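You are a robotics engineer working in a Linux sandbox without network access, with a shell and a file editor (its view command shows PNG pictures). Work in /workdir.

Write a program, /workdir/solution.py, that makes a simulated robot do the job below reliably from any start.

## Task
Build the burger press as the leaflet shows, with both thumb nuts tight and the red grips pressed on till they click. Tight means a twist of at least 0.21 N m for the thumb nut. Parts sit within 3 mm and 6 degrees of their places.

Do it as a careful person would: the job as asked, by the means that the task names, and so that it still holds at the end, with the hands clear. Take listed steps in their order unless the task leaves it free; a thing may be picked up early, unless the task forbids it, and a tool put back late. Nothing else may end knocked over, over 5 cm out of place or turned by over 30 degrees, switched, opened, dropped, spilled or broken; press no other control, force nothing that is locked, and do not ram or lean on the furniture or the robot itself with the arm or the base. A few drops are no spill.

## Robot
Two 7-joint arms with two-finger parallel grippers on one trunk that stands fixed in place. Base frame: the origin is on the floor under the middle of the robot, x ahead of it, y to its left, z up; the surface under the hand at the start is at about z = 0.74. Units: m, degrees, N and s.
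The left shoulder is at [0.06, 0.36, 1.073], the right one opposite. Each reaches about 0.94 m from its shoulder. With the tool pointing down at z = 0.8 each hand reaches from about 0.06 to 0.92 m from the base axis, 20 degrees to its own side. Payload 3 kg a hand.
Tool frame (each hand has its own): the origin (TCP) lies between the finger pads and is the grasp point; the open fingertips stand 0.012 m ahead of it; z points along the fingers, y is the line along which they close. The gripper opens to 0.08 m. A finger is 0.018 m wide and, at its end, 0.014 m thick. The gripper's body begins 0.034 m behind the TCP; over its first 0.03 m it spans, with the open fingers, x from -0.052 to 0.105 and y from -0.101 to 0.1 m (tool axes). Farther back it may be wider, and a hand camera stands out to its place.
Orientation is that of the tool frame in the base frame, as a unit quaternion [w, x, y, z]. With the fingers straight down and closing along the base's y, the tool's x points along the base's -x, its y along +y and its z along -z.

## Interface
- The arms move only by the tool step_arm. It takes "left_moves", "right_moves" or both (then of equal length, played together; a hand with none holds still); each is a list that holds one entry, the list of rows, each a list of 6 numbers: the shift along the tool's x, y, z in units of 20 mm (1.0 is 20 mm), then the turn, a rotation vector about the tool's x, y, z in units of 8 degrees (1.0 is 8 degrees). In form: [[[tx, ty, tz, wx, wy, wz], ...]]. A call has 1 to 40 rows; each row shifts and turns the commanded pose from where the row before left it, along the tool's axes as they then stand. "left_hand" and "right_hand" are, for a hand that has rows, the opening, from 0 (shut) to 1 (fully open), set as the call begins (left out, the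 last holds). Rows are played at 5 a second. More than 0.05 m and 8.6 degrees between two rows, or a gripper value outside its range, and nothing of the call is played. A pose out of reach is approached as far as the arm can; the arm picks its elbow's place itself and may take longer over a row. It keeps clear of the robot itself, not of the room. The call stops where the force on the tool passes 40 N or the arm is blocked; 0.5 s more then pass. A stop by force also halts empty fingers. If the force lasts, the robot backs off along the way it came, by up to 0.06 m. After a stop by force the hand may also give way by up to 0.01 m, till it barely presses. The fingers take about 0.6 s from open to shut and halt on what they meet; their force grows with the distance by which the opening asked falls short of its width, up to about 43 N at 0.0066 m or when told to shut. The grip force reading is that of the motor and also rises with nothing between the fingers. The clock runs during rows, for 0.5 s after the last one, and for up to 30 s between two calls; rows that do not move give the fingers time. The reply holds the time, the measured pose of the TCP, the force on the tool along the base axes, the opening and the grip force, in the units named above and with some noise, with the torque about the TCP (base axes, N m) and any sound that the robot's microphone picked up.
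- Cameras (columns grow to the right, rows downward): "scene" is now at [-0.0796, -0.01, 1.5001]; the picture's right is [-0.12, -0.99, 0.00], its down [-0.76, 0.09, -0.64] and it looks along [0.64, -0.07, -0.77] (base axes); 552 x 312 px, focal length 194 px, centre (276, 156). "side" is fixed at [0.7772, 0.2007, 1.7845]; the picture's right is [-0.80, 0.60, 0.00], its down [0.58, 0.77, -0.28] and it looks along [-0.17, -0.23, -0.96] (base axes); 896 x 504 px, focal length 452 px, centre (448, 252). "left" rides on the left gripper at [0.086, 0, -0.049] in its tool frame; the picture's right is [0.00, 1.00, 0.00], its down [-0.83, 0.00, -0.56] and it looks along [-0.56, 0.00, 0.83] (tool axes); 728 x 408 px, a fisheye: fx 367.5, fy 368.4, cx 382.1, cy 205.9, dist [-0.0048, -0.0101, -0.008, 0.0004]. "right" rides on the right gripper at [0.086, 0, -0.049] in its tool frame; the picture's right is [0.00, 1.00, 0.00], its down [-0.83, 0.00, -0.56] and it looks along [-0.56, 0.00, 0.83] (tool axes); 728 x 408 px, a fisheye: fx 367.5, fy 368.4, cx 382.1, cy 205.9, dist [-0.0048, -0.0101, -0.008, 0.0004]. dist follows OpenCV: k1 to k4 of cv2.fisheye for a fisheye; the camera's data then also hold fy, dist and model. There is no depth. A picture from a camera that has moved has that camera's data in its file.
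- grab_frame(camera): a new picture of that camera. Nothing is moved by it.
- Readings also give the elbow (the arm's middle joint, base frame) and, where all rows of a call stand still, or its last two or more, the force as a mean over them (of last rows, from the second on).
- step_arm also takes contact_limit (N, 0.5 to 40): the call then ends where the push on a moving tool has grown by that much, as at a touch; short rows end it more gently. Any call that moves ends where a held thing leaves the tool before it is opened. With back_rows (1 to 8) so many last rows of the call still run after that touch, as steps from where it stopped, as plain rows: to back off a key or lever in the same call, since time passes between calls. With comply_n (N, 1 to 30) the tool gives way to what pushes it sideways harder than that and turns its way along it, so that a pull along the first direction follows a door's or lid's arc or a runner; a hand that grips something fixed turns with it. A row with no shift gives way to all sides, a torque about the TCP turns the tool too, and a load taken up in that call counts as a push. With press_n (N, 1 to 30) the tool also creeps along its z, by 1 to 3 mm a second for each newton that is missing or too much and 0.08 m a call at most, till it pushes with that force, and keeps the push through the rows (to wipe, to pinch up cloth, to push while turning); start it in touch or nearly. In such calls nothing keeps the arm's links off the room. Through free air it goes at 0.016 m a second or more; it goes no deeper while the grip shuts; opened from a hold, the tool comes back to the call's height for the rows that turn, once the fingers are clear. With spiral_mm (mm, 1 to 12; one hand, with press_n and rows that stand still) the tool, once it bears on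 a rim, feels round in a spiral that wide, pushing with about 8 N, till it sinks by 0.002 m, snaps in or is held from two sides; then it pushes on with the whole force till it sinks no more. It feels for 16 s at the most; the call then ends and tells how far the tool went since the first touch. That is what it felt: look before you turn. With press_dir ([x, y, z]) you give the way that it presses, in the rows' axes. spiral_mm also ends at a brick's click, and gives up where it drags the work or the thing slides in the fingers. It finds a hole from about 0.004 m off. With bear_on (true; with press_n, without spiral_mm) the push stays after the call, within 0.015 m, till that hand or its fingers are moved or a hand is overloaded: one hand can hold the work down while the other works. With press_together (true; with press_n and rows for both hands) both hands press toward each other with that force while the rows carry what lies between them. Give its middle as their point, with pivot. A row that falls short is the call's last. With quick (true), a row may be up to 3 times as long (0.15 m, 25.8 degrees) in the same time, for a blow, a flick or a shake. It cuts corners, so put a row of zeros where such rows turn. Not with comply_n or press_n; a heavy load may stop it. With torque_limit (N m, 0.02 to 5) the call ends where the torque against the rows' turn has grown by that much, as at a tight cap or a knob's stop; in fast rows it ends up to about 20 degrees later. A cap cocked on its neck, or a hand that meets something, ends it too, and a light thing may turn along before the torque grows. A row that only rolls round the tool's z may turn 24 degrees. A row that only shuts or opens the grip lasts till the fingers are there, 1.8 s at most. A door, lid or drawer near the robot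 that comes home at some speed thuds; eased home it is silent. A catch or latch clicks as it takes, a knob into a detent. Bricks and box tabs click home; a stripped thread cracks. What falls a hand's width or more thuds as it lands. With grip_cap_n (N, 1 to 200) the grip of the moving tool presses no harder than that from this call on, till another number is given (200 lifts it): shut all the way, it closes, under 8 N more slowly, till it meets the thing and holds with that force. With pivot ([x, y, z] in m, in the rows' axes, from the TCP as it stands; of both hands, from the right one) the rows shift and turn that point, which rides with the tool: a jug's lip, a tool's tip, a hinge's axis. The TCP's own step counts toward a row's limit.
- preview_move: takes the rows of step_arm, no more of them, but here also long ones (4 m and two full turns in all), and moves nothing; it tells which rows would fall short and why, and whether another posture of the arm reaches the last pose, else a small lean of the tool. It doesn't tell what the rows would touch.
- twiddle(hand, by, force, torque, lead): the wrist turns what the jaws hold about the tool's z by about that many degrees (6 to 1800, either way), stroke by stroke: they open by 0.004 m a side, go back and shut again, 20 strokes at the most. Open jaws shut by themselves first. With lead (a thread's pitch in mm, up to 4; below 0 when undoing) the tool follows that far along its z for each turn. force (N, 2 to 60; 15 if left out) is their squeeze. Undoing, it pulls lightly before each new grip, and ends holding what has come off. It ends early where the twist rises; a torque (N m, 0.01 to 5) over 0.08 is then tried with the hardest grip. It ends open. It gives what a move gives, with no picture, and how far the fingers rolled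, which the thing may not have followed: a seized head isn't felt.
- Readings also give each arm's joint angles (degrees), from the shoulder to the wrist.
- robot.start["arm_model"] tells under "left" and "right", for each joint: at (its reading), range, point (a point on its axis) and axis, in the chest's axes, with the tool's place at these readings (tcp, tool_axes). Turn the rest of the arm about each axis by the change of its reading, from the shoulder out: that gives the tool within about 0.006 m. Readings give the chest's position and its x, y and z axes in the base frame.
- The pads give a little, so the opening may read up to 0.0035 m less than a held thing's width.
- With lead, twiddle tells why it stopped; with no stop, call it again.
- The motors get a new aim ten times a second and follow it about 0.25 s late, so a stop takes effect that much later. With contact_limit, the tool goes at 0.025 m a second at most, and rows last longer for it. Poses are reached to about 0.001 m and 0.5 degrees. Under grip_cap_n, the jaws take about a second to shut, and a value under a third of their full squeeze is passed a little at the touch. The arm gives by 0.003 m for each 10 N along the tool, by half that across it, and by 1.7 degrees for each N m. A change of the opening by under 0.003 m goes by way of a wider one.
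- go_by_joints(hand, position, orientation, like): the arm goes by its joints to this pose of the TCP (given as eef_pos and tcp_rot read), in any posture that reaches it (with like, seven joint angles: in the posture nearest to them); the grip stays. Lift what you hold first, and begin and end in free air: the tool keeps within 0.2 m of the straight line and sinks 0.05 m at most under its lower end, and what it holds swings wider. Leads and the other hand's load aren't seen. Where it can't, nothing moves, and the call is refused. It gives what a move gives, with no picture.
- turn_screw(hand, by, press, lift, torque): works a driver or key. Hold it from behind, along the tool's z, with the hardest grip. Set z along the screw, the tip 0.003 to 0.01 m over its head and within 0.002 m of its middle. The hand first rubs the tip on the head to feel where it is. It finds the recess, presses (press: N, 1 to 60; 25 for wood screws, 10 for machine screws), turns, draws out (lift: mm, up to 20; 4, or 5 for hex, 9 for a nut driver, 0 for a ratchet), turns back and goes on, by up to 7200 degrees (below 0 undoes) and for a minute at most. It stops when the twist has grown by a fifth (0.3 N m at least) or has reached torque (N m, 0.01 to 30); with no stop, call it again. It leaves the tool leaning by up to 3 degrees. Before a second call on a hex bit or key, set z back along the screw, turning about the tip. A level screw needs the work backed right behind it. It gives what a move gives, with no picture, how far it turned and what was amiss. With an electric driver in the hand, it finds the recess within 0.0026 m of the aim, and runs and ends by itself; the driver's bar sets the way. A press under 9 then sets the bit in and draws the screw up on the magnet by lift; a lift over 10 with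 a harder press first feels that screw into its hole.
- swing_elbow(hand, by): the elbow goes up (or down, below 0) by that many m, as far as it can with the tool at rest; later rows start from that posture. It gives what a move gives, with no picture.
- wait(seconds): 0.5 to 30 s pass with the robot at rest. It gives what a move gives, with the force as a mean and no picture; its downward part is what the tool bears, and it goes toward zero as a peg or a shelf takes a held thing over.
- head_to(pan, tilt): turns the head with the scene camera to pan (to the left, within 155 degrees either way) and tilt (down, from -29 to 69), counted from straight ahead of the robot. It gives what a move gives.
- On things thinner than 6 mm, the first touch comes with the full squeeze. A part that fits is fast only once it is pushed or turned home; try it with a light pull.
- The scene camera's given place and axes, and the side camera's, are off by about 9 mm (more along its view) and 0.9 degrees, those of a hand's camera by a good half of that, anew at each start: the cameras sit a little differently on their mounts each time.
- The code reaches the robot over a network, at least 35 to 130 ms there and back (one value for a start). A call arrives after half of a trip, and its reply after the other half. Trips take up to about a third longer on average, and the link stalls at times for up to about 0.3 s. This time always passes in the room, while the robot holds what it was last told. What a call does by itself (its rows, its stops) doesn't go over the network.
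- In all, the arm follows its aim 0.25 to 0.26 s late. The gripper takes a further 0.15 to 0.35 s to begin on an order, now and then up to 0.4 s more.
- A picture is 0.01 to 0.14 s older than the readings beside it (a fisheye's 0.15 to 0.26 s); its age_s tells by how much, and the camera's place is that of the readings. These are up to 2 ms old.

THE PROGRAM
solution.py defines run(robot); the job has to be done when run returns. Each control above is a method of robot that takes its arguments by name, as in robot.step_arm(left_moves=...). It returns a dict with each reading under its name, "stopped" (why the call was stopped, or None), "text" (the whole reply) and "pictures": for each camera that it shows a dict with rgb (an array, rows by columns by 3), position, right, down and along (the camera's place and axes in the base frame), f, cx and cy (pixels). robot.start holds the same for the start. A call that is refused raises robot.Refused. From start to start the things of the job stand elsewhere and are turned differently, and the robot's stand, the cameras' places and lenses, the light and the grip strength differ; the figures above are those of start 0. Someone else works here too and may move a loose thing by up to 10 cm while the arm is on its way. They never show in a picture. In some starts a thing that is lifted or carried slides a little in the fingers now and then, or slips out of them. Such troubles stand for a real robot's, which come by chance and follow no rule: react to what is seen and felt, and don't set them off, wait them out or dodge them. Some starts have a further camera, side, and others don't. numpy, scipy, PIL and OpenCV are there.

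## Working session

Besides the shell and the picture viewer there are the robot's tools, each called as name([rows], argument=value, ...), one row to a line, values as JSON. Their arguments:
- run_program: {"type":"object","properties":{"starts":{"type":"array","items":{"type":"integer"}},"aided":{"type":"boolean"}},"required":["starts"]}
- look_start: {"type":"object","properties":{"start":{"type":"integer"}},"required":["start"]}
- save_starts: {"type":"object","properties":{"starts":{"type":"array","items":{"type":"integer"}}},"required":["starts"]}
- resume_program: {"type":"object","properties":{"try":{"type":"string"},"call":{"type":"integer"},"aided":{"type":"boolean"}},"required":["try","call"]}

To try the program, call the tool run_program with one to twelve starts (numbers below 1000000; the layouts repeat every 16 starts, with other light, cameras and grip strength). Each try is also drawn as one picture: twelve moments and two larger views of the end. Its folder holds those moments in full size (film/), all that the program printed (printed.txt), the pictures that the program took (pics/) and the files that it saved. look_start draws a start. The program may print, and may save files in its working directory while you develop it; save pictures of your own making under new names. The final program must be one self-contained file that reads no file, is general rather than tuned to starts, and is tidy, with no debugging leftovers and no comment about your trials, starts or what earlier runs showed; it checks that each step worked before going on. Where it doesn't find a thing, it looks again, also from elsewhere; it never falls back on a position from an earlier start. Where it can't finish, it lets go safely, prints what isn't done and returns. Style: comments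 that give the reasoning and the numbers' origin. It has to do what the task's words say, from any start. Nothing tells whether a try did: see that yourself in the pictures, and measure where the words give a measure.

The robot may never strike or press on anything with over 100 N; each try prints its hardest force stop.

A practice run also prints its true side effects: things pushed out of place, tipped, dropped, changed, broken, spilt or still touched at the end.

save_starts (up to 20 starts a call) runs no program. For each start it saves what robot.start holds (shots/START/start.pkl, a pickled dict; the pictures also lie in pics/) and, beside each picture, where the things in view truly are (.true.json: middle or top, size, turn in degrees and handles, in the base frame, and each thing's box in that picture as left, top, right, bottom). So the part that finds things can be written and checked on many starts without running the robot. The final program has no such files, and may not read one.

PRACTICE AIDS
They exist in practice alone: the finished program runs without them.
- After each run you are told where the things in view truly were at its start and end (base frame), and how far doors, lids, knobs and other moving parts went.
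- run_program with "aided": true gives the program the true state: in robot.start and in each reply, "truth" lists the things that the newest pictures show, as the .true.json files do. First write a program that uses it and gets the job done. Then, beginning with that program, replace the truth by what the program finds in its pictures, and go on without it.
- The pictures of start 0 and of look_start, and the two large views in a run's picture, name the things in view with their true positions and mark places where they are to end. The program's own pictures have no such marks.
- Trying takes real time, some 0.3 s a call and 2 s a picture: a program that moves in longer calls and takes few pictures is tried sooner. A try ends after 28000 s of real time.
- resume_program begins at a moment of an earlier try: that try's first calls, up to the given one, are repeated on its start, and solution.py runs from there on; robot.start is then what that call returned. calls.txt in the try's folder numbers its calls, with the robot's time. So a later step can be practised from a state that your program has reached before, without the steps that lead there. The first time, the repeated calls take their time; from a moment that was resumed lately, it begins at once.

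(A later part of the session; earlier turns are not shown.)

View /workdir/view/side_b.png

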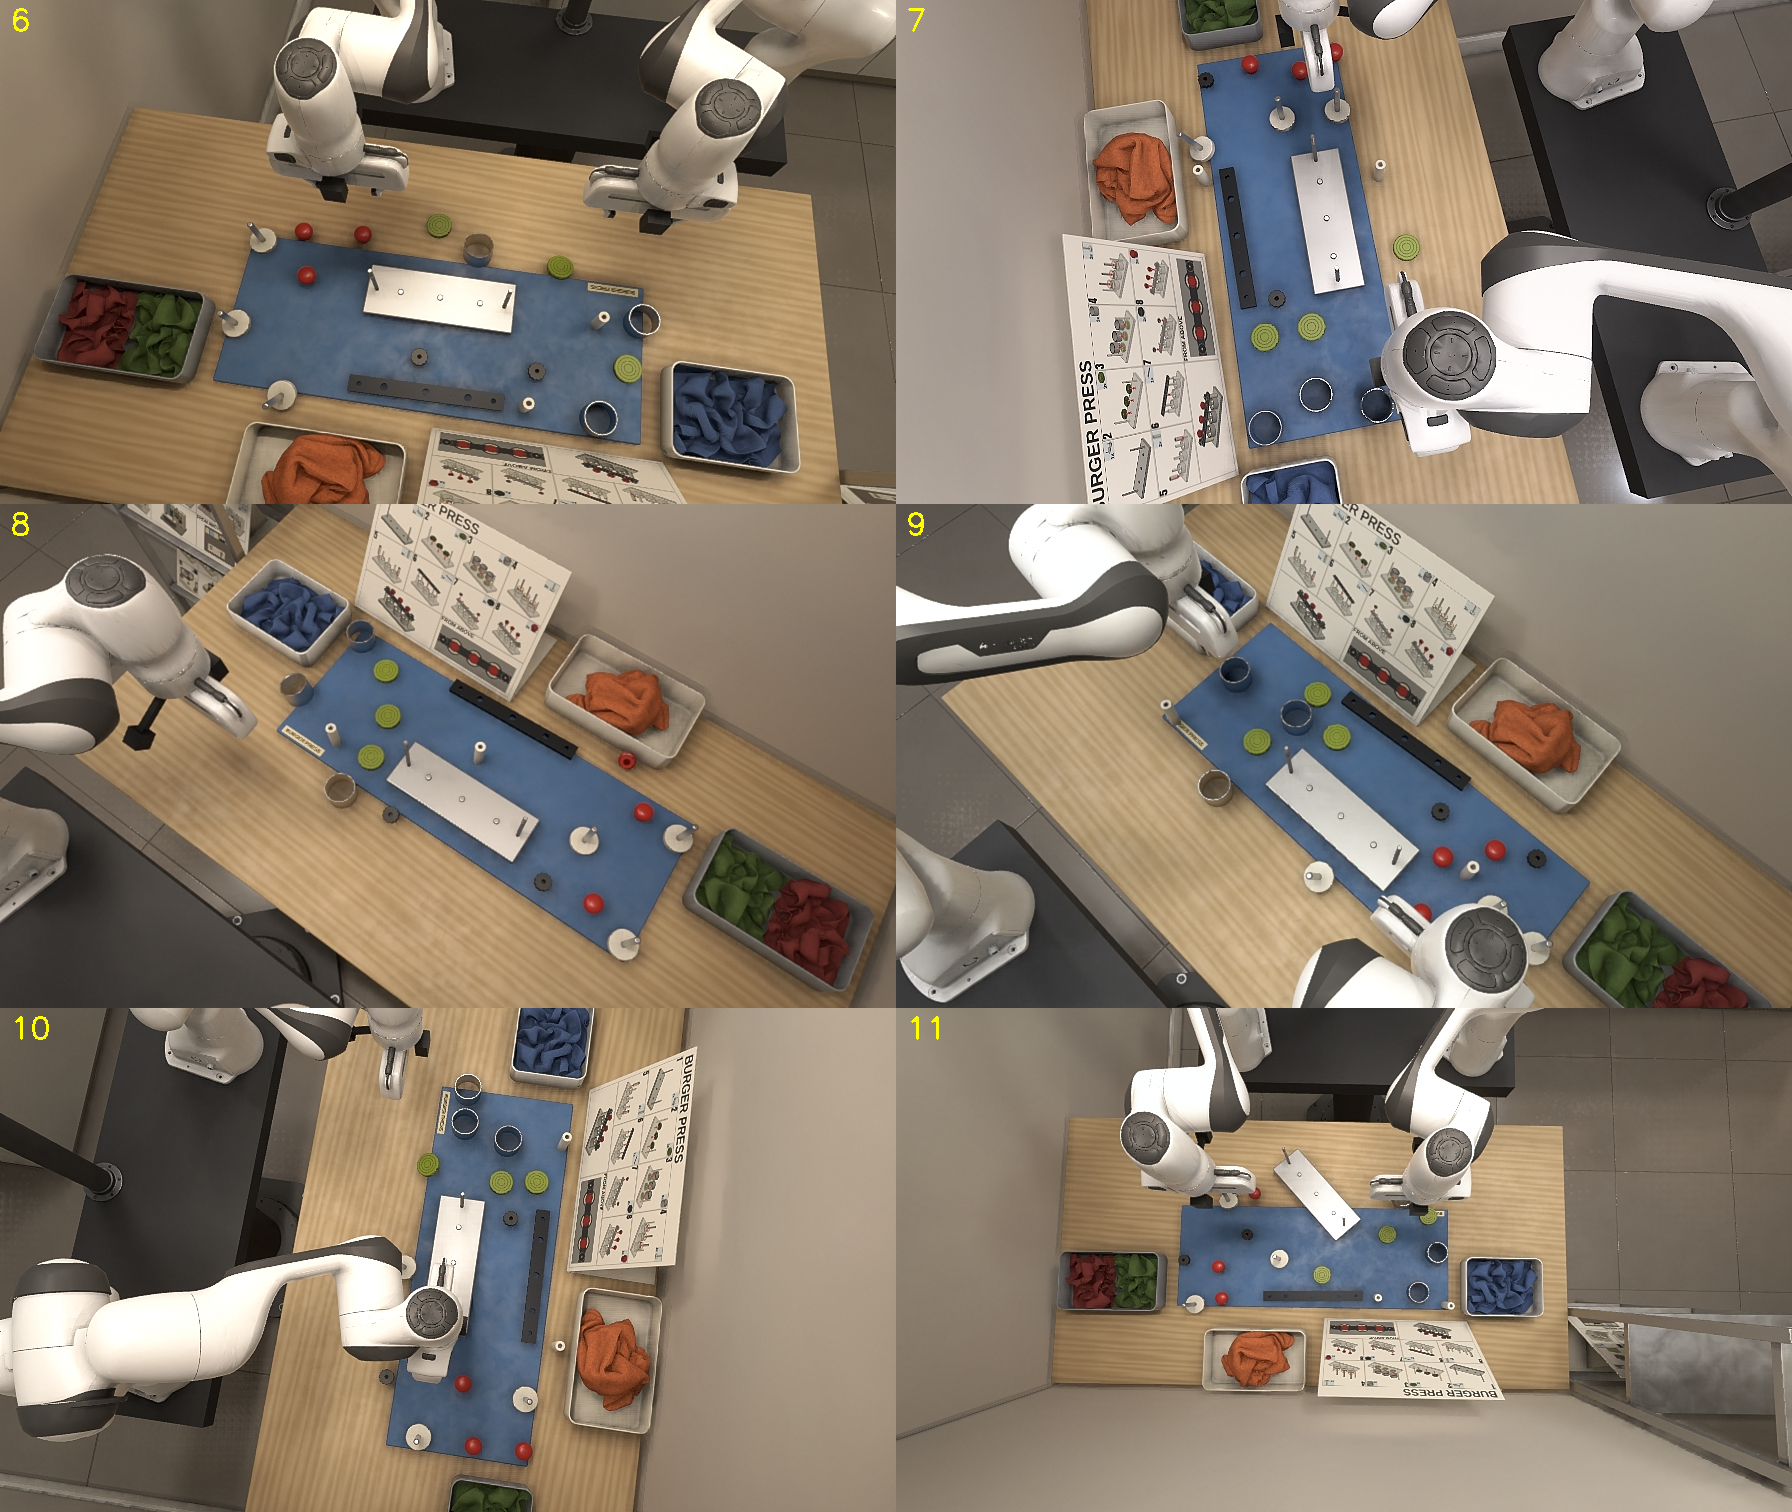

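View /workdir/view/side_c.png

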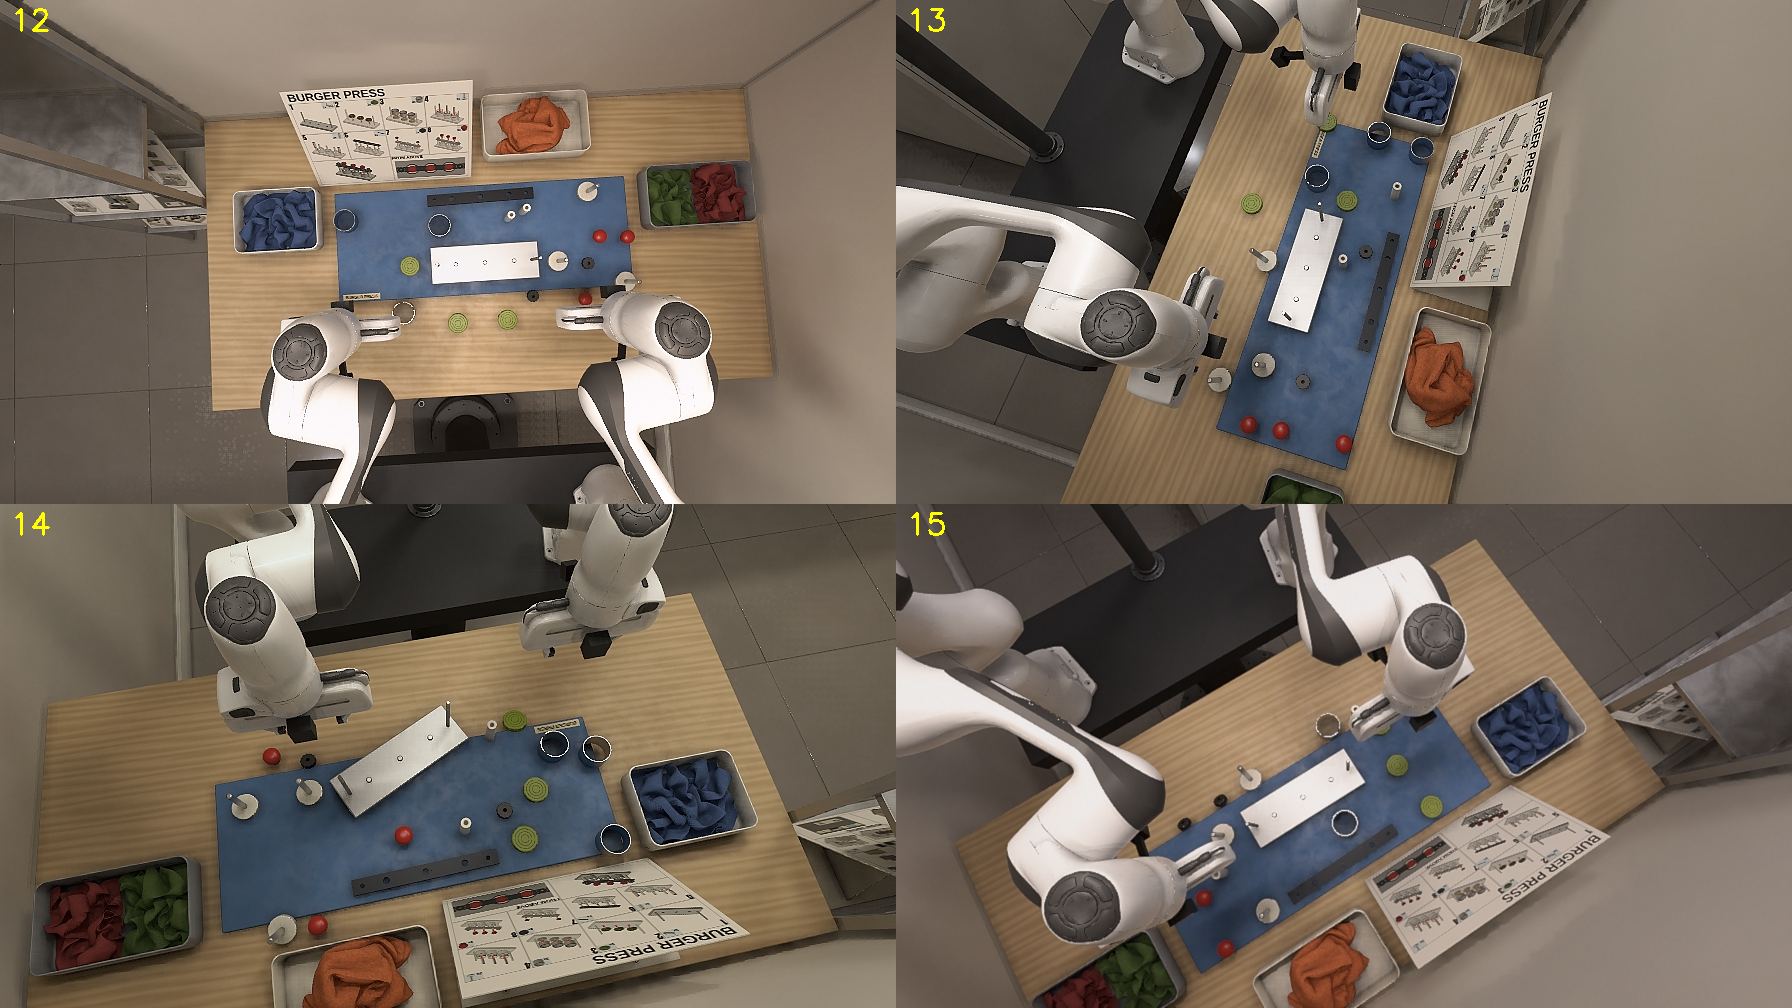

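```bash
cd /workdir; cat > dev/lib0.py <<'E'
import numpy as np, cv2, pickle, time
from scipy.spatial.transform import Rotation as Rot
from PIL import Image
DOWN=np.array([[-1.,0,0],[0,1,0],[0,0,-1]])
def q2R(q): return Rot.from_quat([q[1],q[2],q[3],q[0]]).as_matrix()
def R2q(R):
    q=Rot.from_matrix(R).as_quat(); return [q[3],q[0],q[1],q[2]]
def Rz(a): return Rot.from_euler('z',a,degrees=True).as_matrix()
def Ry(a): return Rot.from_euler('y',a,degrees=True).as_matrix()
def Rx(a): return Rot.from_euler('x',a,degrees=True).as_matrix()
class Bot:
    def __init__(s,robot):
        s.r=robot; s.last=robot.start
    def pose(s,h): return np.array(s.last[h+'_eef_pos']), q2R(s.last[h+'_tcp_rot'])
    def rows(s,p0,R0,p1,R1,step=0.04,ang=8.0,n=None):
        rv=Rot.from_matrix(R0.T@R1).as_rotvec()
        if n is None: n=max(1,int(np.ceil(max(np.linalg.norm(p1-p0)/step,np.degrees(np.linalg.norm(rv))/ang))))
        out=[]
        for i in range(n):
            Ri=R0@Rot.from_rotvec(rv*i/n).as_matrix()
            out.append([float(v) for v in np.r_[Ri.T@(p1-p0)/n/0.02,np.degrees(rv)/n/8]])
        return out
    def go(s,h,p,R=None,grip=None,step=0.04,ang=8,**kw):
        p0,R0=s.pose(h)
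        if R is None: R=R0
        rows=s.rows(p0,R0,np.array(p,float),R,step,ang)
        for i in range(0,len(rows),40):
            a={h+'_moves':[rows[i:i+40]]}
            if grip is not None: a[h+'_hand']=grip
            t=time.time()
            s.last=s.r.step_arm(**a,**kw)
        p1,R1=s.pose(h)
        print('go',h,np.round(p,4),'err',np.round((p1-p)*1000,1),round(np.degrees(Rot.from_matrix(R.T@R1).magnitude()),2),s.last['stopped'],'t',s.last['time_s'],list(s.last.get('pictures',{}).keys()), round(time.time()-t,2))
        return s.last
    def snap(s,cam,name=None):
        r=s.r.grab_frame(camera=cam)
        pic=r['pictures'][cam]
        if name:
            Image.fromarray(pic['rgb']).save(name+'.png'); pickle.dump(dict(pic),open(name+'.pkl','wb'))
        return pic
def cam_to_tcp(cpos,R): return np.array(cpos)-R@np.array([0.086,0,-0.049])
E
cat > dev/e1.py <<'E'
def run(robot):
    import os
    print(os.getcwd(), [a for a in dir(robot) if not a.startswith('_')])
    b=Bot(robot)
    # camera looks at the leaflet
    R=Ry(-30)@DOWN
    for i,c in enumerate([(0.66,0.17,1.0),(0.72,0.25,0.99),(0.72,0.08,0.99),(0.70,0.25,0.93),(0.70,0.08,0.93)]):
        r=b.go('left',cam_to_tcp(c,R),R)
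        if i==0: print(r['text'])
        b.snap('left',f'leaf{i}')
    print(b.r.grab_frame(camera='scene')['text'])
E
cat dev/lib0.py dev/e1.py > solution.py
```

```text
(no output)
```

run_program(starts=[0])

```text
start 0: the program ran to its end; ended at 9 s after 11 calls; force stops 0; side effects: none; picture: runs/002_start0/film.png
truly, at the start (base frame, m): press base middle [0.506, -0.018, 0.813], turned -1.0 degrees; mould disc middle [0.426, 0.113, 0.746], turned -98.0 degrees; mould ring middle [0.532, 0.321, 0.77], turned 55.0 degrees; plunger middle [0.57, -0.239, 0.796], turned -115.0 degrees; mould disc middle [0.626, 0.132, 0.755], turned -7.0 degrees; mould ring middle [0.644, 0.26, 0.77], turned -77.0 degrees; plunger middle [0.502, -0.379, 0.796], turned -135.0 degrees; mould disc middle [0.726, 0.146, 0.755], turned 87.0 degrees; mould ring middle [0.756, 0.245, 0.77], turned -73.0 degrees; plunger middle [0.603, -0.133, 0.796], turned -149.0 degrees; bridge bar middle [0.763, -0.078, 0.756], turned -89.0 degrees; spacer tube middle [0.698, 0.003, 0.785], turned 8.0 degrees; spacer tube middle [0.505, -0.237, 0.785], turned 146.0 degrees; palm grip middle [0.673, -0.459, 0.766], turned 163.0 degrees; palm grip middle [0.748, -0.433, 0.766], turned -2.0 degrees; palm grip middle [0.69, -0.096, 0.766], turned 75.0 degrees
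truly, at the end (base frame, m): press base middle [0.506, -0.018, 0.813], turned -1.0 degrees; mould disc middle [0.426, 0.113, 0.746], turned -98.0 degrees; mould ring middle [0.532, 0.321, 0.77], turned 55.0 degrees; plunger middle [0.57, -0.239, 0.796], turned -115.0 degrees; mould disc middle [0.626, 0.132, 0.755], turned -7.0 degrees; mould ring middle [0.644, 0.26, 0.77], turned -77.0 degrees; plunger middle [0.502, -0.379, 0.796], turned -135.0 degrees; mould disc middle [0.726, 0.146, 0.755], turned 87.0 degrees; mould ring middle [0.756, 0.245, 0.77], turned -73.0 degrees; plunger middle [0.603, -0.133, 0.796], turned -149.0 degrees; bridge bar middle [0.763, -0.078, 0.756], turned -89.0 degrees; spacer tube middle [0.698, 0.003, 0.785], turned 8.0 degrees; spacer tube middle [0.505, -0.237, 0.785], turned 146.0 degrees; palm grip middle [0.673, -0.459, 0.766], turned 163.0 degrees; palm grip middle [0.748, -0.433, 0.766], turned -2.0 degrees; palm grip middle [0.69, -0.096, 0.766], turned 75.0 degrees
/workdir/runs/002_start0 ['Refused', 'start']
go left [0.759  0.17   1.0006] err [ 1.2 -0.5 -3.1] 0.36 None t 2.1 [] 1.81
time_s: 2.1
left_eef_pos: [0.7602, 0.1695, 0.9975]
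left_tcp_rot: [0.256, -0.001, 0.967, 0.0]
left_ft_force: [-0.1, -0.6, -0.3]
left_torque: [0.02, -0.01, 0.01]
left_grip_width: 0.0801
left_grasp_force: 0.1
left_joint angles: [12.6, 24.5, 2.7, 105.8, -22.5, 22.4, 33.6]
left_elbow: [0.2632, 0.3087, 1.3248]
right_eef_pos: [0.5446, -0.2235, 1.0839]
right_tcp_rot: [0.0, 0.0, 1.0, 0.0]
right_ft_force: [-0.3, 0.4, -0.3]
right_torque: [-0.04, -0.02, 0.01]
right_grip_width: 0.0799
right_grasp_force: 0.0
right_joint angles: [9.7, -8.1, 5.9, 125.9, 0.9, 62.2, 15.1]
right_elbow: [0.0948, -0.346, 1.3965]
left joints allow a turn about the tool's z of: [260.0, -130.0]
chest position: [-0.0, -0.0002, 1.0731]
chest axes: [[1.0, -0.0001, -0.0001], [0.0001, 1.0, 0.0], [0.0001, 0.0, 1.0]]
head pan, tilt: [-6.7, 50.2]
go left [0.819  0.25   0.9906] err [-0.3  0.1  3. ] 0.35 None t 3.5 [] 1.16
go left [0.819  0.08   0.9906] err [-0.5  0.1 -0.2] 0.3 None t 5.3 [] 1.74
go left [0.799  0.25   0.9306] err [-1.6  0.6  0.6] 0.7 None t 7.1 [] 1.45
go left [0.799  0.08   0.9306] err [ 4.1 -1.5  0.6] 0.21 None t 9.0 [] 1.45
taken
```

```bash
cd /workdir; ls runs/002_start0 runs/002_start0/*/; cat runs/002_start0/calls.txt; python3 - <<'E'
from PIL import Image
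import numpy as np
ims=[Image.open(f'/workdir/runs/002_start0/leaf{i}.png').rotate(180) for i in range(5)]
W=Image.new('RGB',(728*2,408*3))
for i,im in enumerate(ims): W.paste(im,((i%2)*728,(i//2)*408))
W.save('/workdir/view/leaf.png')
E
```

```text
runs/002_start0:
calls.txt
film
film.png
leaf0.pkl
leaf0.png
leaf1.pkl
leaf1.png
leaf2.pkl
leaf2.png
leaf3.pkl
leaf3.png
leaf4.pkl
leaf4.png
pics
printed.txt
solution.py

runs/002_start0/film/:
00_0s.png
01_0s.png
02_5s.png
03_5s.png
04_5s.png
05_5s.png
06_9s.png
07_9s.png
08_9s.png
09_9s.png
10_9s.png
11_9s.png

runs/002_start0/pics/:
000_left.json
000_left.png
000_right.json
000_right.png
000_scene.json
000_scene.png
000_side.json
000_side.png
002_left.json
002_left.png
004_left.json
004_left.png
007_left.json
007_left.png
009_left.json
009_left.png
011_left.json
011_left.png
012_scene.json
012_scene.png
1 2.1 s step_arm
2 2.2 s grab_frame
3 3.5 s step_arm
4 3.6 s grab_frame
5 5.3 s step_arm
6 5.4 s grab_frame
7 7.1 s step_arm
8 7.2 s grab_frame
9 9.0 s step_arm
10 9.0 s grab_frame
11 9.2 s grab_frame
```

View /workdir/view/leaf.png

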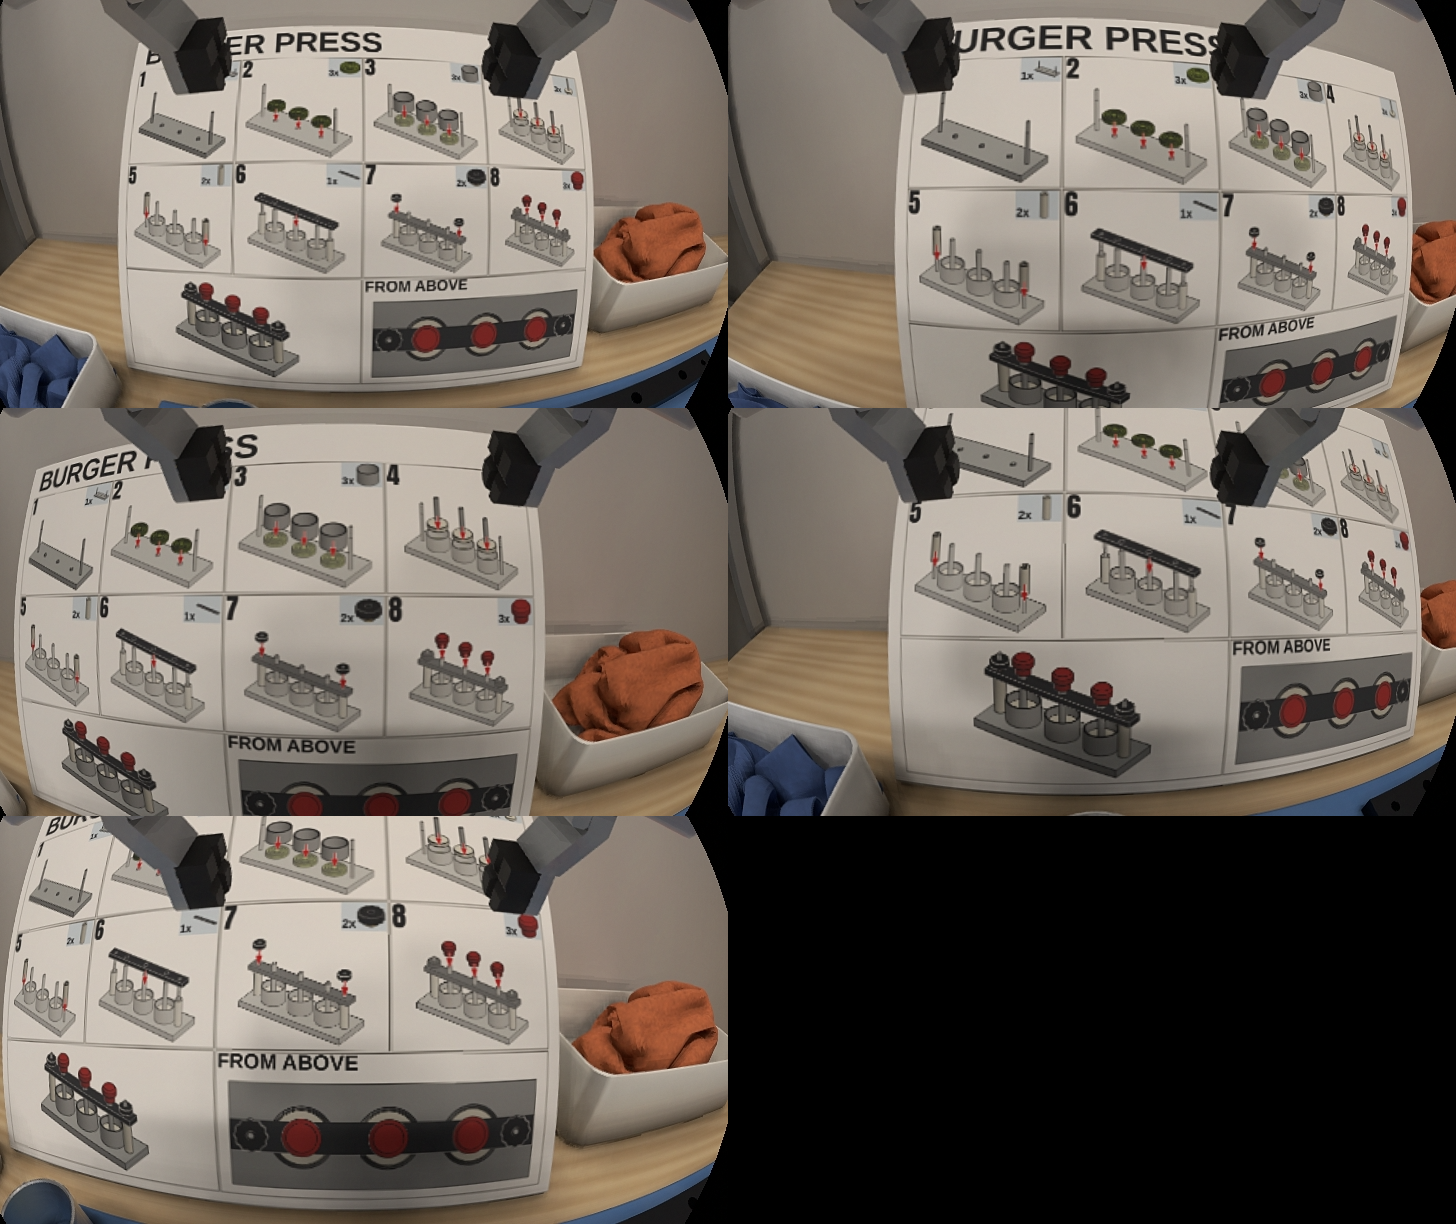

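View /workdir/runs/002_start0/film.png

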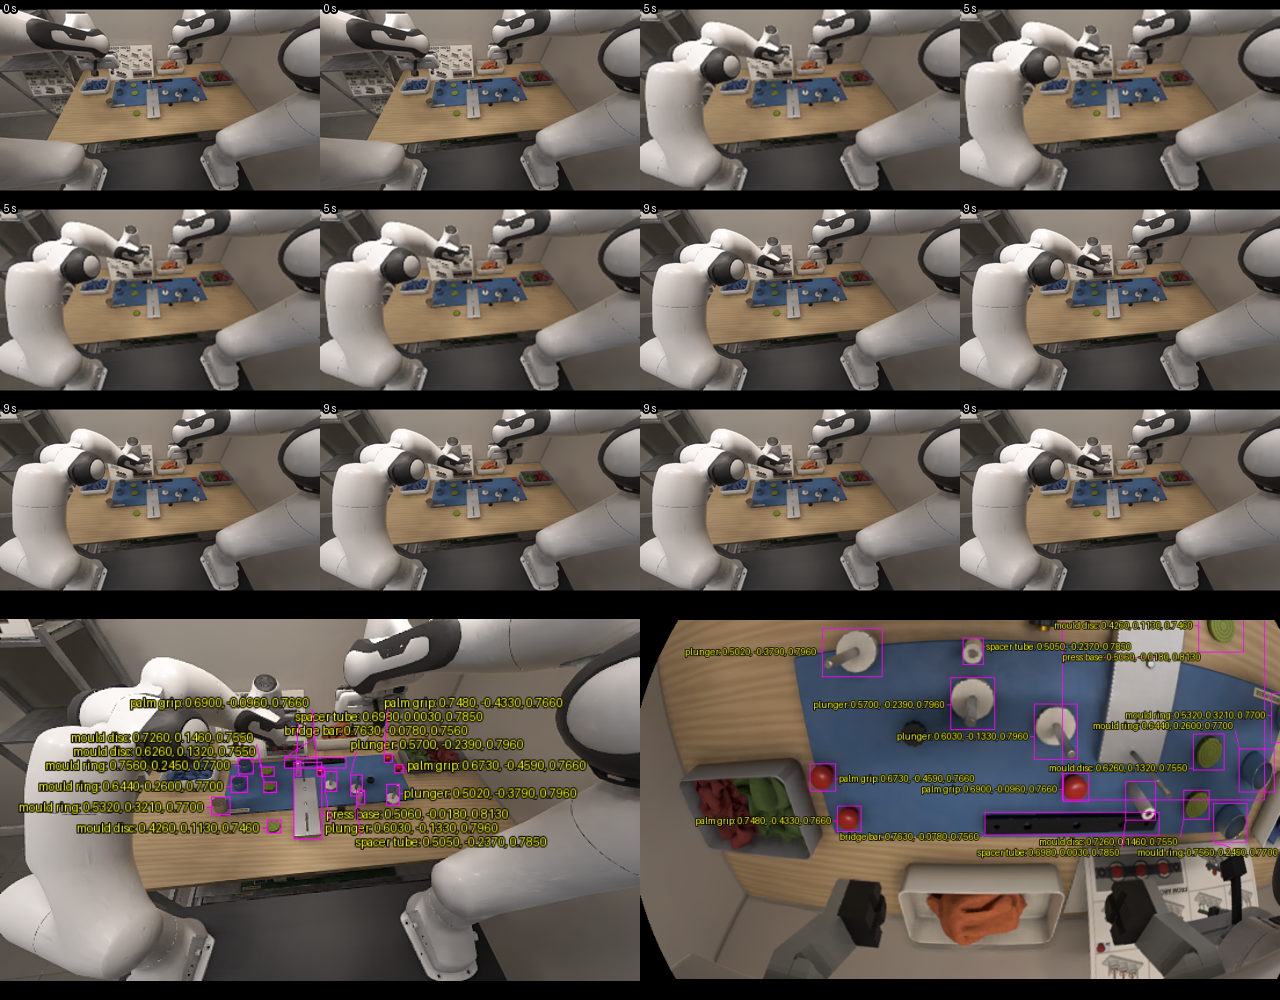

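```bash
cd /workdir; cat > dev/e2.py <<'E'
CAMAX=np.array([-0.562,0,0.827])
def look(b,h,target,dist,tilt=0,yaw=0,name=None):
    # tilt: camera axis from the vertical, towards yaw direction
    R=Rz(yaw)@Ry(34.2-tilt)@DOWN
    c=np.array(target)-R@CAMAX*dist
    p=cam_to_tcp(c,R)
    p0,R0=b.pose(h)
    zs=max(p0[2],p[2],0.95)
    b.go(h,[p0[0],p0[1],zs],R0)
    b.go(h,[p[0],p[1],zs],R)
    b.go(h,p,R)
    b.last=b.r.wait(seconds=0.6)
    b.snap(h,name)
def run(robot):
    b=Bot(robot)
    look(b,'left',(0.626,0.132,0.76),0.13,0,0,'a0')
    look(b,'left',(0.644,0.26,0.78),0.13,0,0,'a1')
    look(b,'left',(0.532,0.321,0.77),0.14,50,0,'a2')
    look(b,'left',(0.426,0.113,0.75),0.14,45,0,'a3')
    look(b,'left',(0.506,-0.018,0.77),0.25,0,-90,'a4')
    look(b,'left',(0.506,-0.018,0.80),0.22,60,-90,'a5')
    b.go('left',(0.5,0.3,1.1),DOWN)
    look(b,'right',(0.57,-0.239,0.8),0.17,60,0,'a6')
    look(b,'right',(0.61,-0.305,0.76),0.13,0,0,'a7')
    look(b,'right',(0.46,-0.16,0.76),0.15,30,0,'a8')
    look(b,'right',(0.673,-0.459,0.766),0.15,55,0,'a9')
    look(b,'right',(0.763,-0.078,0.76),0.2,0,0,'a10')
    look(b,'right',(0.505,-0.237,0.82),0.13,0,0,'a11')
E
cat dev/lib0.py dev/e2.py > solution.py
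```

```text
(no output)
```

run_program(starts=[0], aided=true)

```text
start 0: the program ran to its end; ended at 78 s after 61 calls; force stops 0; side effects: none; picture: runs/003_start0/film.png
truly, at the start (base frame, m): press base middle [0.506, -0.018, 0.813], turned -1.0 degrees; mould disc middle [0.426, 0.113, 0.746], turned -98.0 degrees; mould ring middle [0.532, 0.321, 0.77], turned 55.0 degrees; plunger middle [0.57, -0.239, 0.796], turned -115.0 degrees; mould disc middle [0.626, 0.132, 0.755], turned -7.0 degrees; mould ring middle [0.644, 0.26, 0.77], turned -77.0 degrees; plunger middle [0.502, -0.379, 0.796], turned -135.0 degrees; mould disc middle [0.726, 0.146, 0.755], turned 87.0 degrees; mould ring middle [0.756, 0.245, 0.77], turned -73.0 degrees; plunger middle [0.603, -0.133, 0.796], turned -149.0 degrees; bridge bar middle [0.763, -0.078, 0.756], turned -89.0 degrees; spacer tube middle [0.698, 0.003, 0.785], turned 8.0 degrees; spacer tube middle [0.505, -0.237, 0.785], turned 146.0 degrees; palm grip middle [0.673, -0.459, 0.766], turned 163.0 degrees; palm grip middle [0.748, -0.433, 0.766], turned -2.0 degrees; palm grip middle [0.69, -0.096, 0.766], turned 75.0 degrees
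truly, at the end (base frame, m): press base middle [0.506, -0.018, 0.813], turned -1.0 degrees; mould disc middle [0.426, 0.113, 0.746], turned -98.0 degrees; mould ring middle [0.532, 0.321, 0.77], turned 55.0 degrees; plunger middle [0.57, -0.239, 0.796], turned -115.0 degrees; mould disc middle [0.626, 0.132, 0.755], turned -7.0 degrees; mould ring middle [0.644, 0.26, 0.77], turned -77.0 degrees; plunger middle [0.502, -0.379, 0.796], turned -135.0 degrees; mould disc middle [0.726, 0.146, 0.755], turned 87.0 degrees; mould ring middle [0.756, 0.245, 0.77], turned -73.0 degrees; plunger middle [0.603, -0.133, 0.796], turned -149.0 degrees; bridge bar middle [0.763, -0.078, 0.756], turned -89.0 degrees; spacer tube middle [0.698, 0.003, 0.785], turned 8.0 degrees; spacer tube middle [0.505, -0.237, 0.785], turned 146.0 degrees; palm grip middle [0.673, -0.459, 0.766], turned 163.0 degrees; palm grip middle [0.748, -0.433, 0.766], turned -2.0 degrees; palm grip middle [0.69, -0.096, 0.766], turned 75.0 degrees
1] err [ 0.3  0.6 -0.3] 0.33 None t 13.2 [] 1.33
go left [0.6878 0.2607 0.95  ] err [ 0.   0.7 -0.7] 0.0 None t 16.2 [] 1.46
go left [0.5209 0.321  0.95  ] err [1.5 0.1 0.2] 0.37 None t 19.1 [] 2.71
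go left [0.5209 0.321  0.8363] err [-0.3 -1.7 -0.3] 0.26 None t 21.0 [] 2.47
go left [0.5206 0.3192 0.95  ] err [0.2 0.2 1.9] 0.16 None t 23.6 [] 1.33
go left [0.4207 0.113  0.95  ] err [-2.   3.  -0.3] 0.53 None t 25.4 [] 1.82
go left [0.4207 0.113  0.817 ] err [ 0.7 -2.2  0.6] 0.28 None t 26.8 [] 1.97
go left [0.4216 0.1108 0.95  ] err [ 1.4  0.9 -2.3] 0.11 None t 29.6 [] 1.64
go left [ 0.506  -0.0616  0.95  ] err [-27.5  52.3   1.2] 29.57 None t 32.1 [] 3.44
go left [ 0.506  -0.0616  0.9311] err [-27.4  52.5  20.3] 29.54 None t 32.9 [] 1.55
go left [ 0.4786 -0.0091  0.9514] err [0. 0. 0.] 0.0 None t 35.1 [] 0.81
go left [0.506  0.0737 0.9514] err [ 0.8 -0.5 -1.2] 0.51 None t 37.1 [] 2.04
go left [0.506  0.0737 0.9033] err [-2.1 -0.4 -0.7] 0.27 None t 38.0 [] 1.04
go left [0.5 0.3 1.1] err [ 2.3 -0.5  0.1] 0.28 None t 42.4 [] 3.28
go right [ 0.5446 -0.2228  1.0838] err [-0.3 -0.2  0.2] 0.0 None t 43.2 [] 0.76
go right [ 0.5215 -0.239   1.0838] err [-0.1 -0.3  0.1] 0.08 None t 44.6 [] 2.15
go right [ 0.5215 -0.239   0.8783] err [-0.4  0.5  1.1] 0.14 None t 46.5 [] 1.93
go right [ 0.5213 -0.2385  0.95  ] err [ 1.8 -0.8 -0.8] 0.23 None t 49.0 [] 1.34
go right [ 0.6536 -0.305   0.95  ] err [-1.2 -0.3 -0.2] 0.34 None t 51.3 [] 3.01
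go right [ 0.6536 -0.305   0.8011] err [-0.2  1.2  0.7] 0.34 None t 52.7 [] 1.5
go right [ 0.6532 -0.304   0.95  ] err [ 0.  -1.5 -0.4] 0.11 None t 55.5 [] 1.55
go right [ 0.4672 -0.16    0.95  ] err [-1.8  0.6  1. ] 0.45 None t 57.3 [] 2.42
go right [ 0.4672 -0.16    0.8347] err [ 1.4  0.2 -0.2] 0.16 None t 58.4 [] 1.22
go right [ 0.4686 -0.1604  0.95  ] err [0.5 0.5 2.4] 0.2 None t 61.1 [] 1.51
go right [ 0.6479 -0.459   0.95  ] err [ 2.  -0.1  1.6] 0.52 None t 63.5 [] 3.22
go right [ 0.6479 -0.459   0.8368] err [-1.7 -0.2 -1.8] 0.17 None t 64.8 [] 1.35
go right [ 0.6461 -0.4591  0.95  ] err [0.8 1.6 0.6] 0.11 None t 67.6 [] 1.62
go right [ 0.8066 -0.078   0.95  ] err [-42.9 -98.9  -1.1] 14.28 None t 70.4 [] 3.96
go right [ 0.8066 -0.078   0.8711] err [-43.8 -97.6  76.8] 14.16 None t 71.2 [] 0.95
go right [ 0.7628 -0.1758  0.95  ] err [ 0.2 -0.3 -0.7] 0.11 None t 73.3 [] 1.01
go right [ 0.5486 -0.237   0.95  ] err [ 0.4 -2.   2. ] 0.41 None t 75.4 [] 2.6
go right [ 0.5486 -0.237   0.8611] err [-1.4  2.3 -2.2] 0.35 None t 76.6 [] 1.31
```

```bash
cd /workdir; cat > dev/m2.py <<'E'
import sys
from PIL import Image
out=sys.argv[1]; cols=int(sys.argv[2]); fs=sys.argv[3:]
ims=[Image.open(f).rotate(180) for f in fs]
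w,h=ims[0].size
W=Image.new('RGB',(w*cols,h*((len(ims)+cols-1)//cols)))
for i,im in enumerate(ims): W.paste(im,((i%cols)*w,(i//cols)*h))
W.save(out)
E
R=runs/003_start0; python3 dev/m2.py view/a.png 2 $R/a{0,1,2,3,4,5}.png; python3 dev/m2.py view/b.png 2 $R/a{6,7,8,9,10,11}.png
```

```text
(no output)
```

View /workdir/view/a.png

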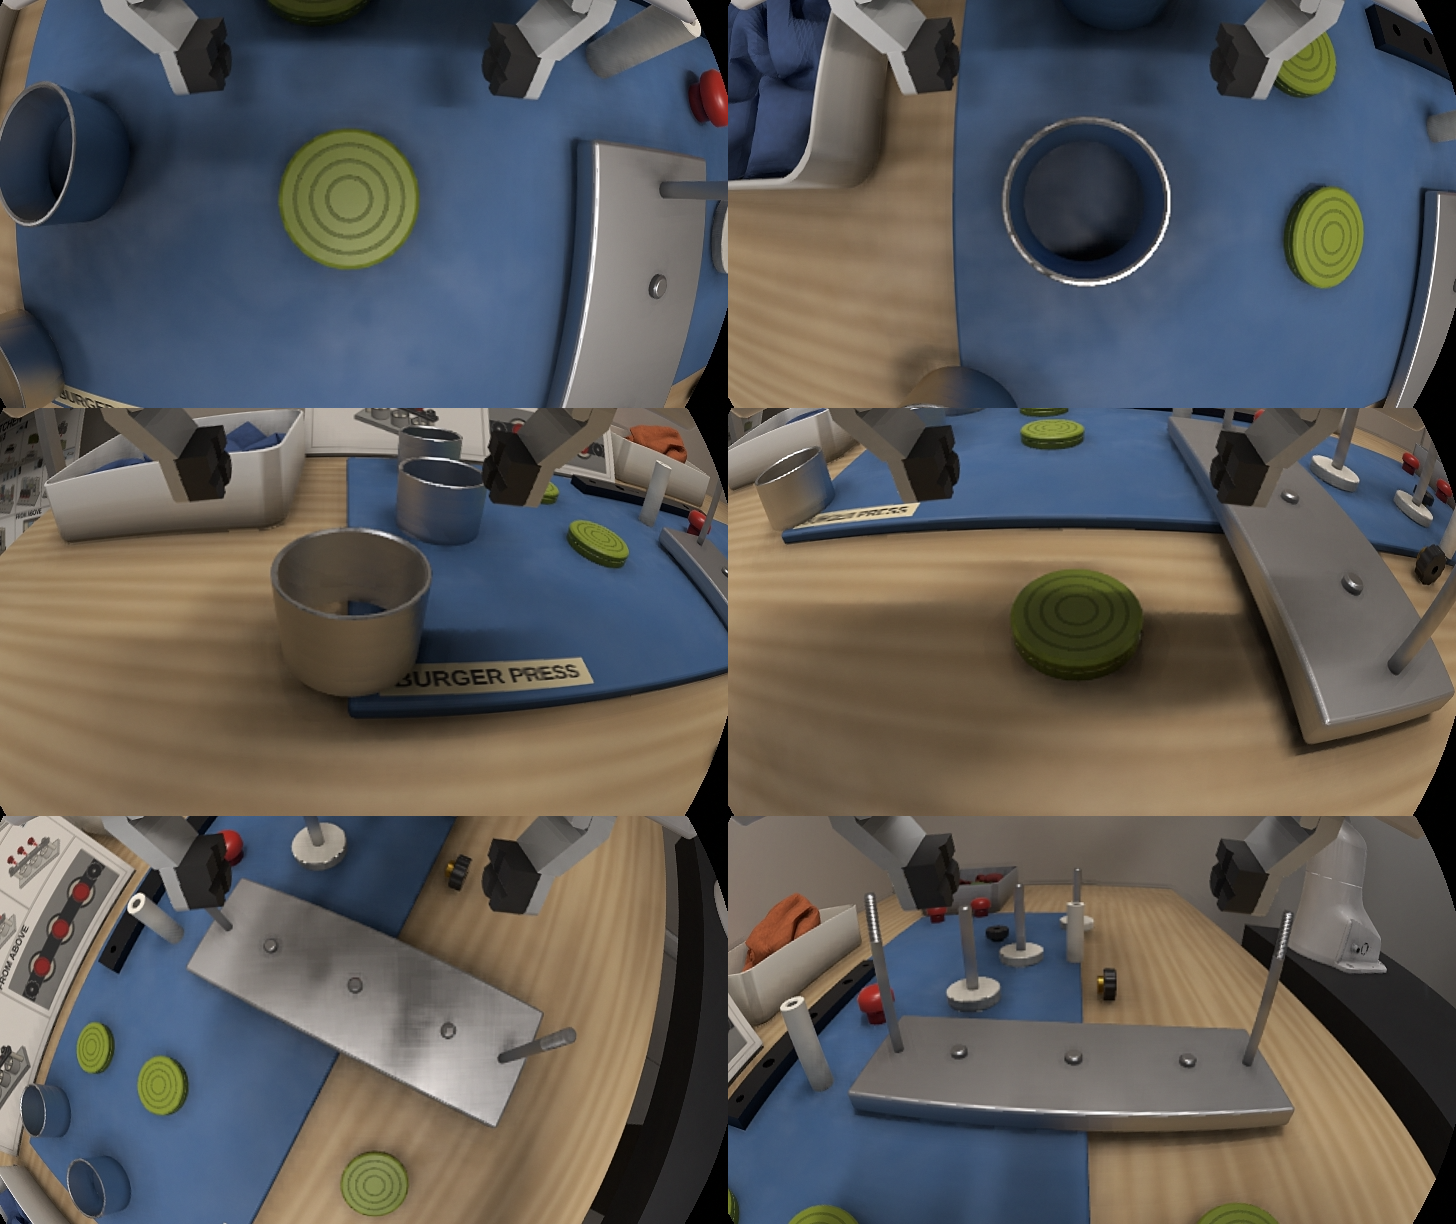

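View /workdir/view/b.png

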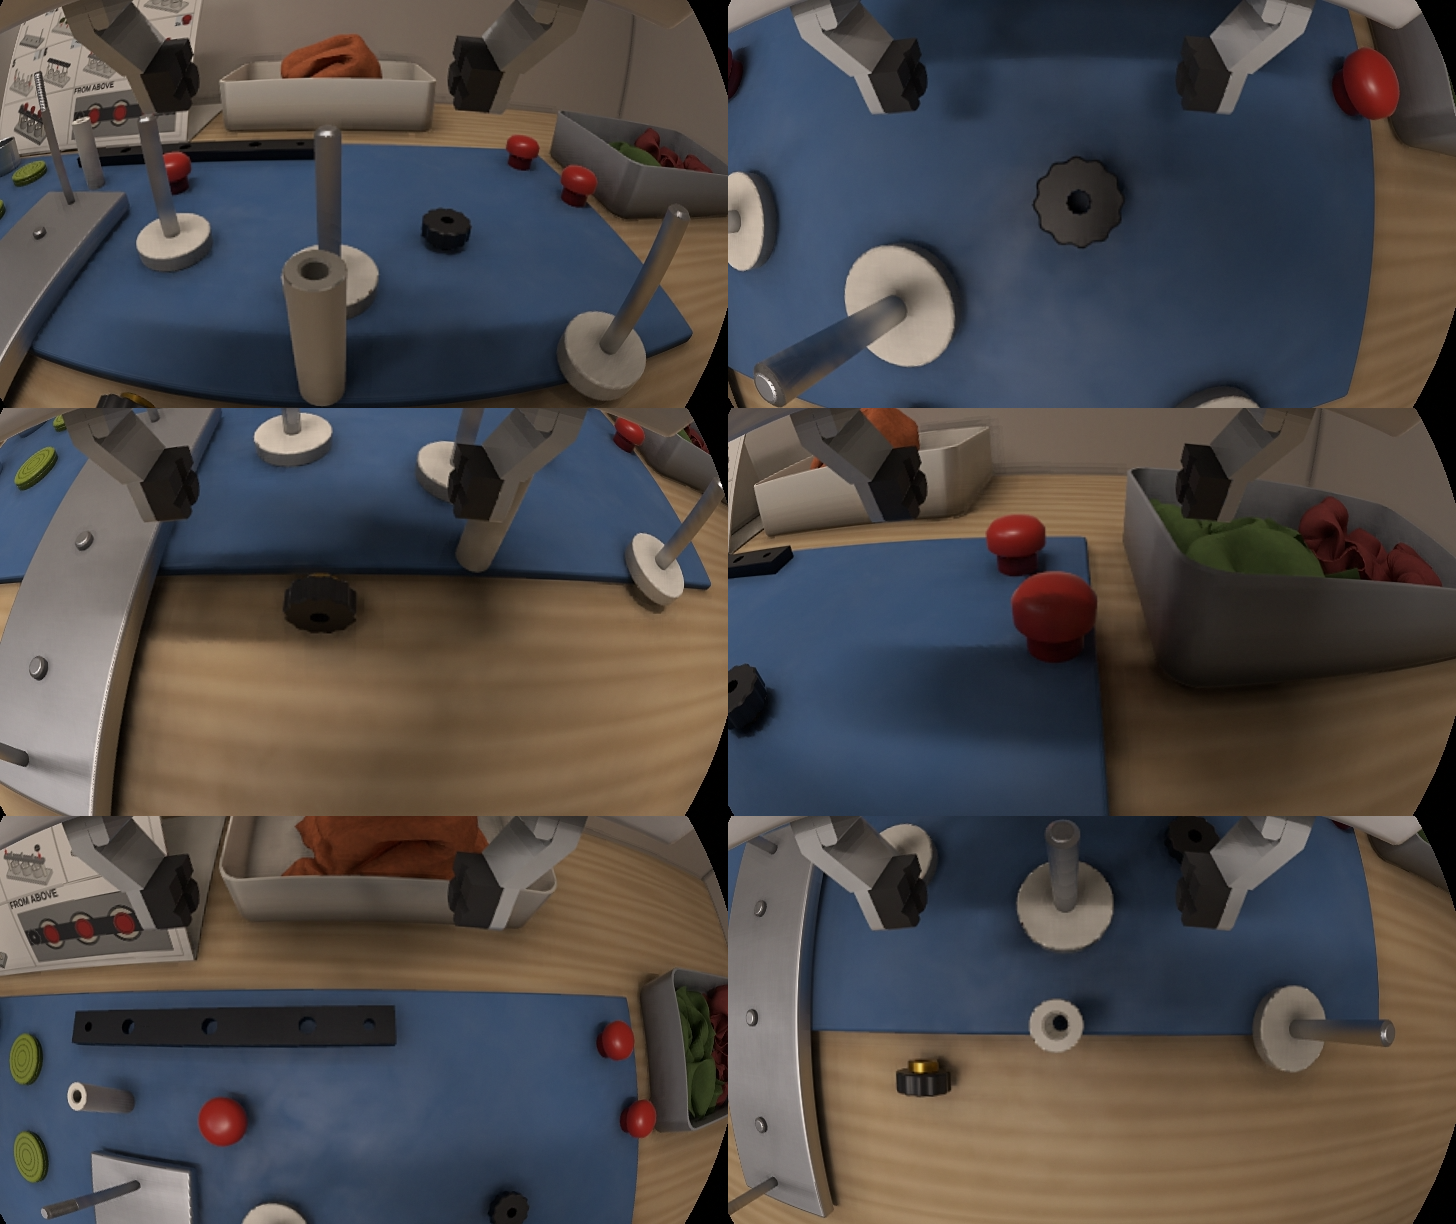

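```bash
cd /workdir
cat > dev/e3.py <<'E'
CAMAX=np.array([-0.562,0,0.827])
class B2(Bot):
    def __init__(s,robot):
        super().__init__(robot); s.cmd={h:s.pose(h) for h in('left','right')}
    def both(s,tg,hold=0):
        n=1
        for h,(p,R) in tg.items(): n=max(n,len(s.rows(*s.cmd[h],p,R,0.045,8.3)))
        a={h+'_moves':[s.rows(*s.cmd[h],p,R,n=n)+[[0]*6]*hold] for h,(p,R) in tg.items()}
        t=time.time()
        s.last=s.r.step_arm(**a)
        s.cmd.update(tg)
        s.rep(tg,f'n={n} dt={time.time()-t:.1f}')
    def rep(s,tg,x=''):
        o=f"t={s.last['time_s']} {s.last['stopped']} {x}"
        for h,(p,R) in tg.items():
            p1,R1=s.pose(h); o+=f" {h} {np.round((p1-p)*1000,1)} {np.round(np.degrees(Rot.from_matrix(R1@R.T).as_rotvec()),2)}"
        print(o)
def view(target,dist,tilt,yaw):
    R=Rz(yaw)@Ry(34.2-tilt)@DOWN
    return cam_to_tcp(np.array(target)-R@CAMAX*dist,R),R
def run(robot):
    T0=time.time(); print('wall',T0)
    b=B2(robot)
    L=(0.6,0.15,0.75); Rr=(0.6,-0.4,0.75)
    V=[(0.36,15,0,0),(0.36,15,0,0.08),(0.33,15,45,0),(0.33,15,-40,0),(0.33,40,0,0),(0.30,0,0,-0.05),(0.28,35,-30,0),(0.28,35,40,0)]
    for i,(d,t,y,dx) in enumerate(V):
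        tg={'left':view(np.add(L,(dx,0,0)),d,t,-y),'right':view(np.add(Rr,(dx,0,0)),d,t,y)}
        b.both(tg)
        for k in range(2):
            b.last=robot.wait(seconds=0.5); b.rep(tg)
        for h in tg:
            t=time.time(); pic=b.snap(h)
            d=dict(pic); d['reading']={k:v for k,v in b.last.items() if k!='pictures'}; d['cmd']=tg[h]
            pickle.dump(d,open(f'v{i}_{h}.pkl','wb'))
        print('pic',time.time()-t)
    print('wall',time.time()-T0)
E
cat dev/lib0.py dev/e3.py > solution.py
```

```text
(no output)
```

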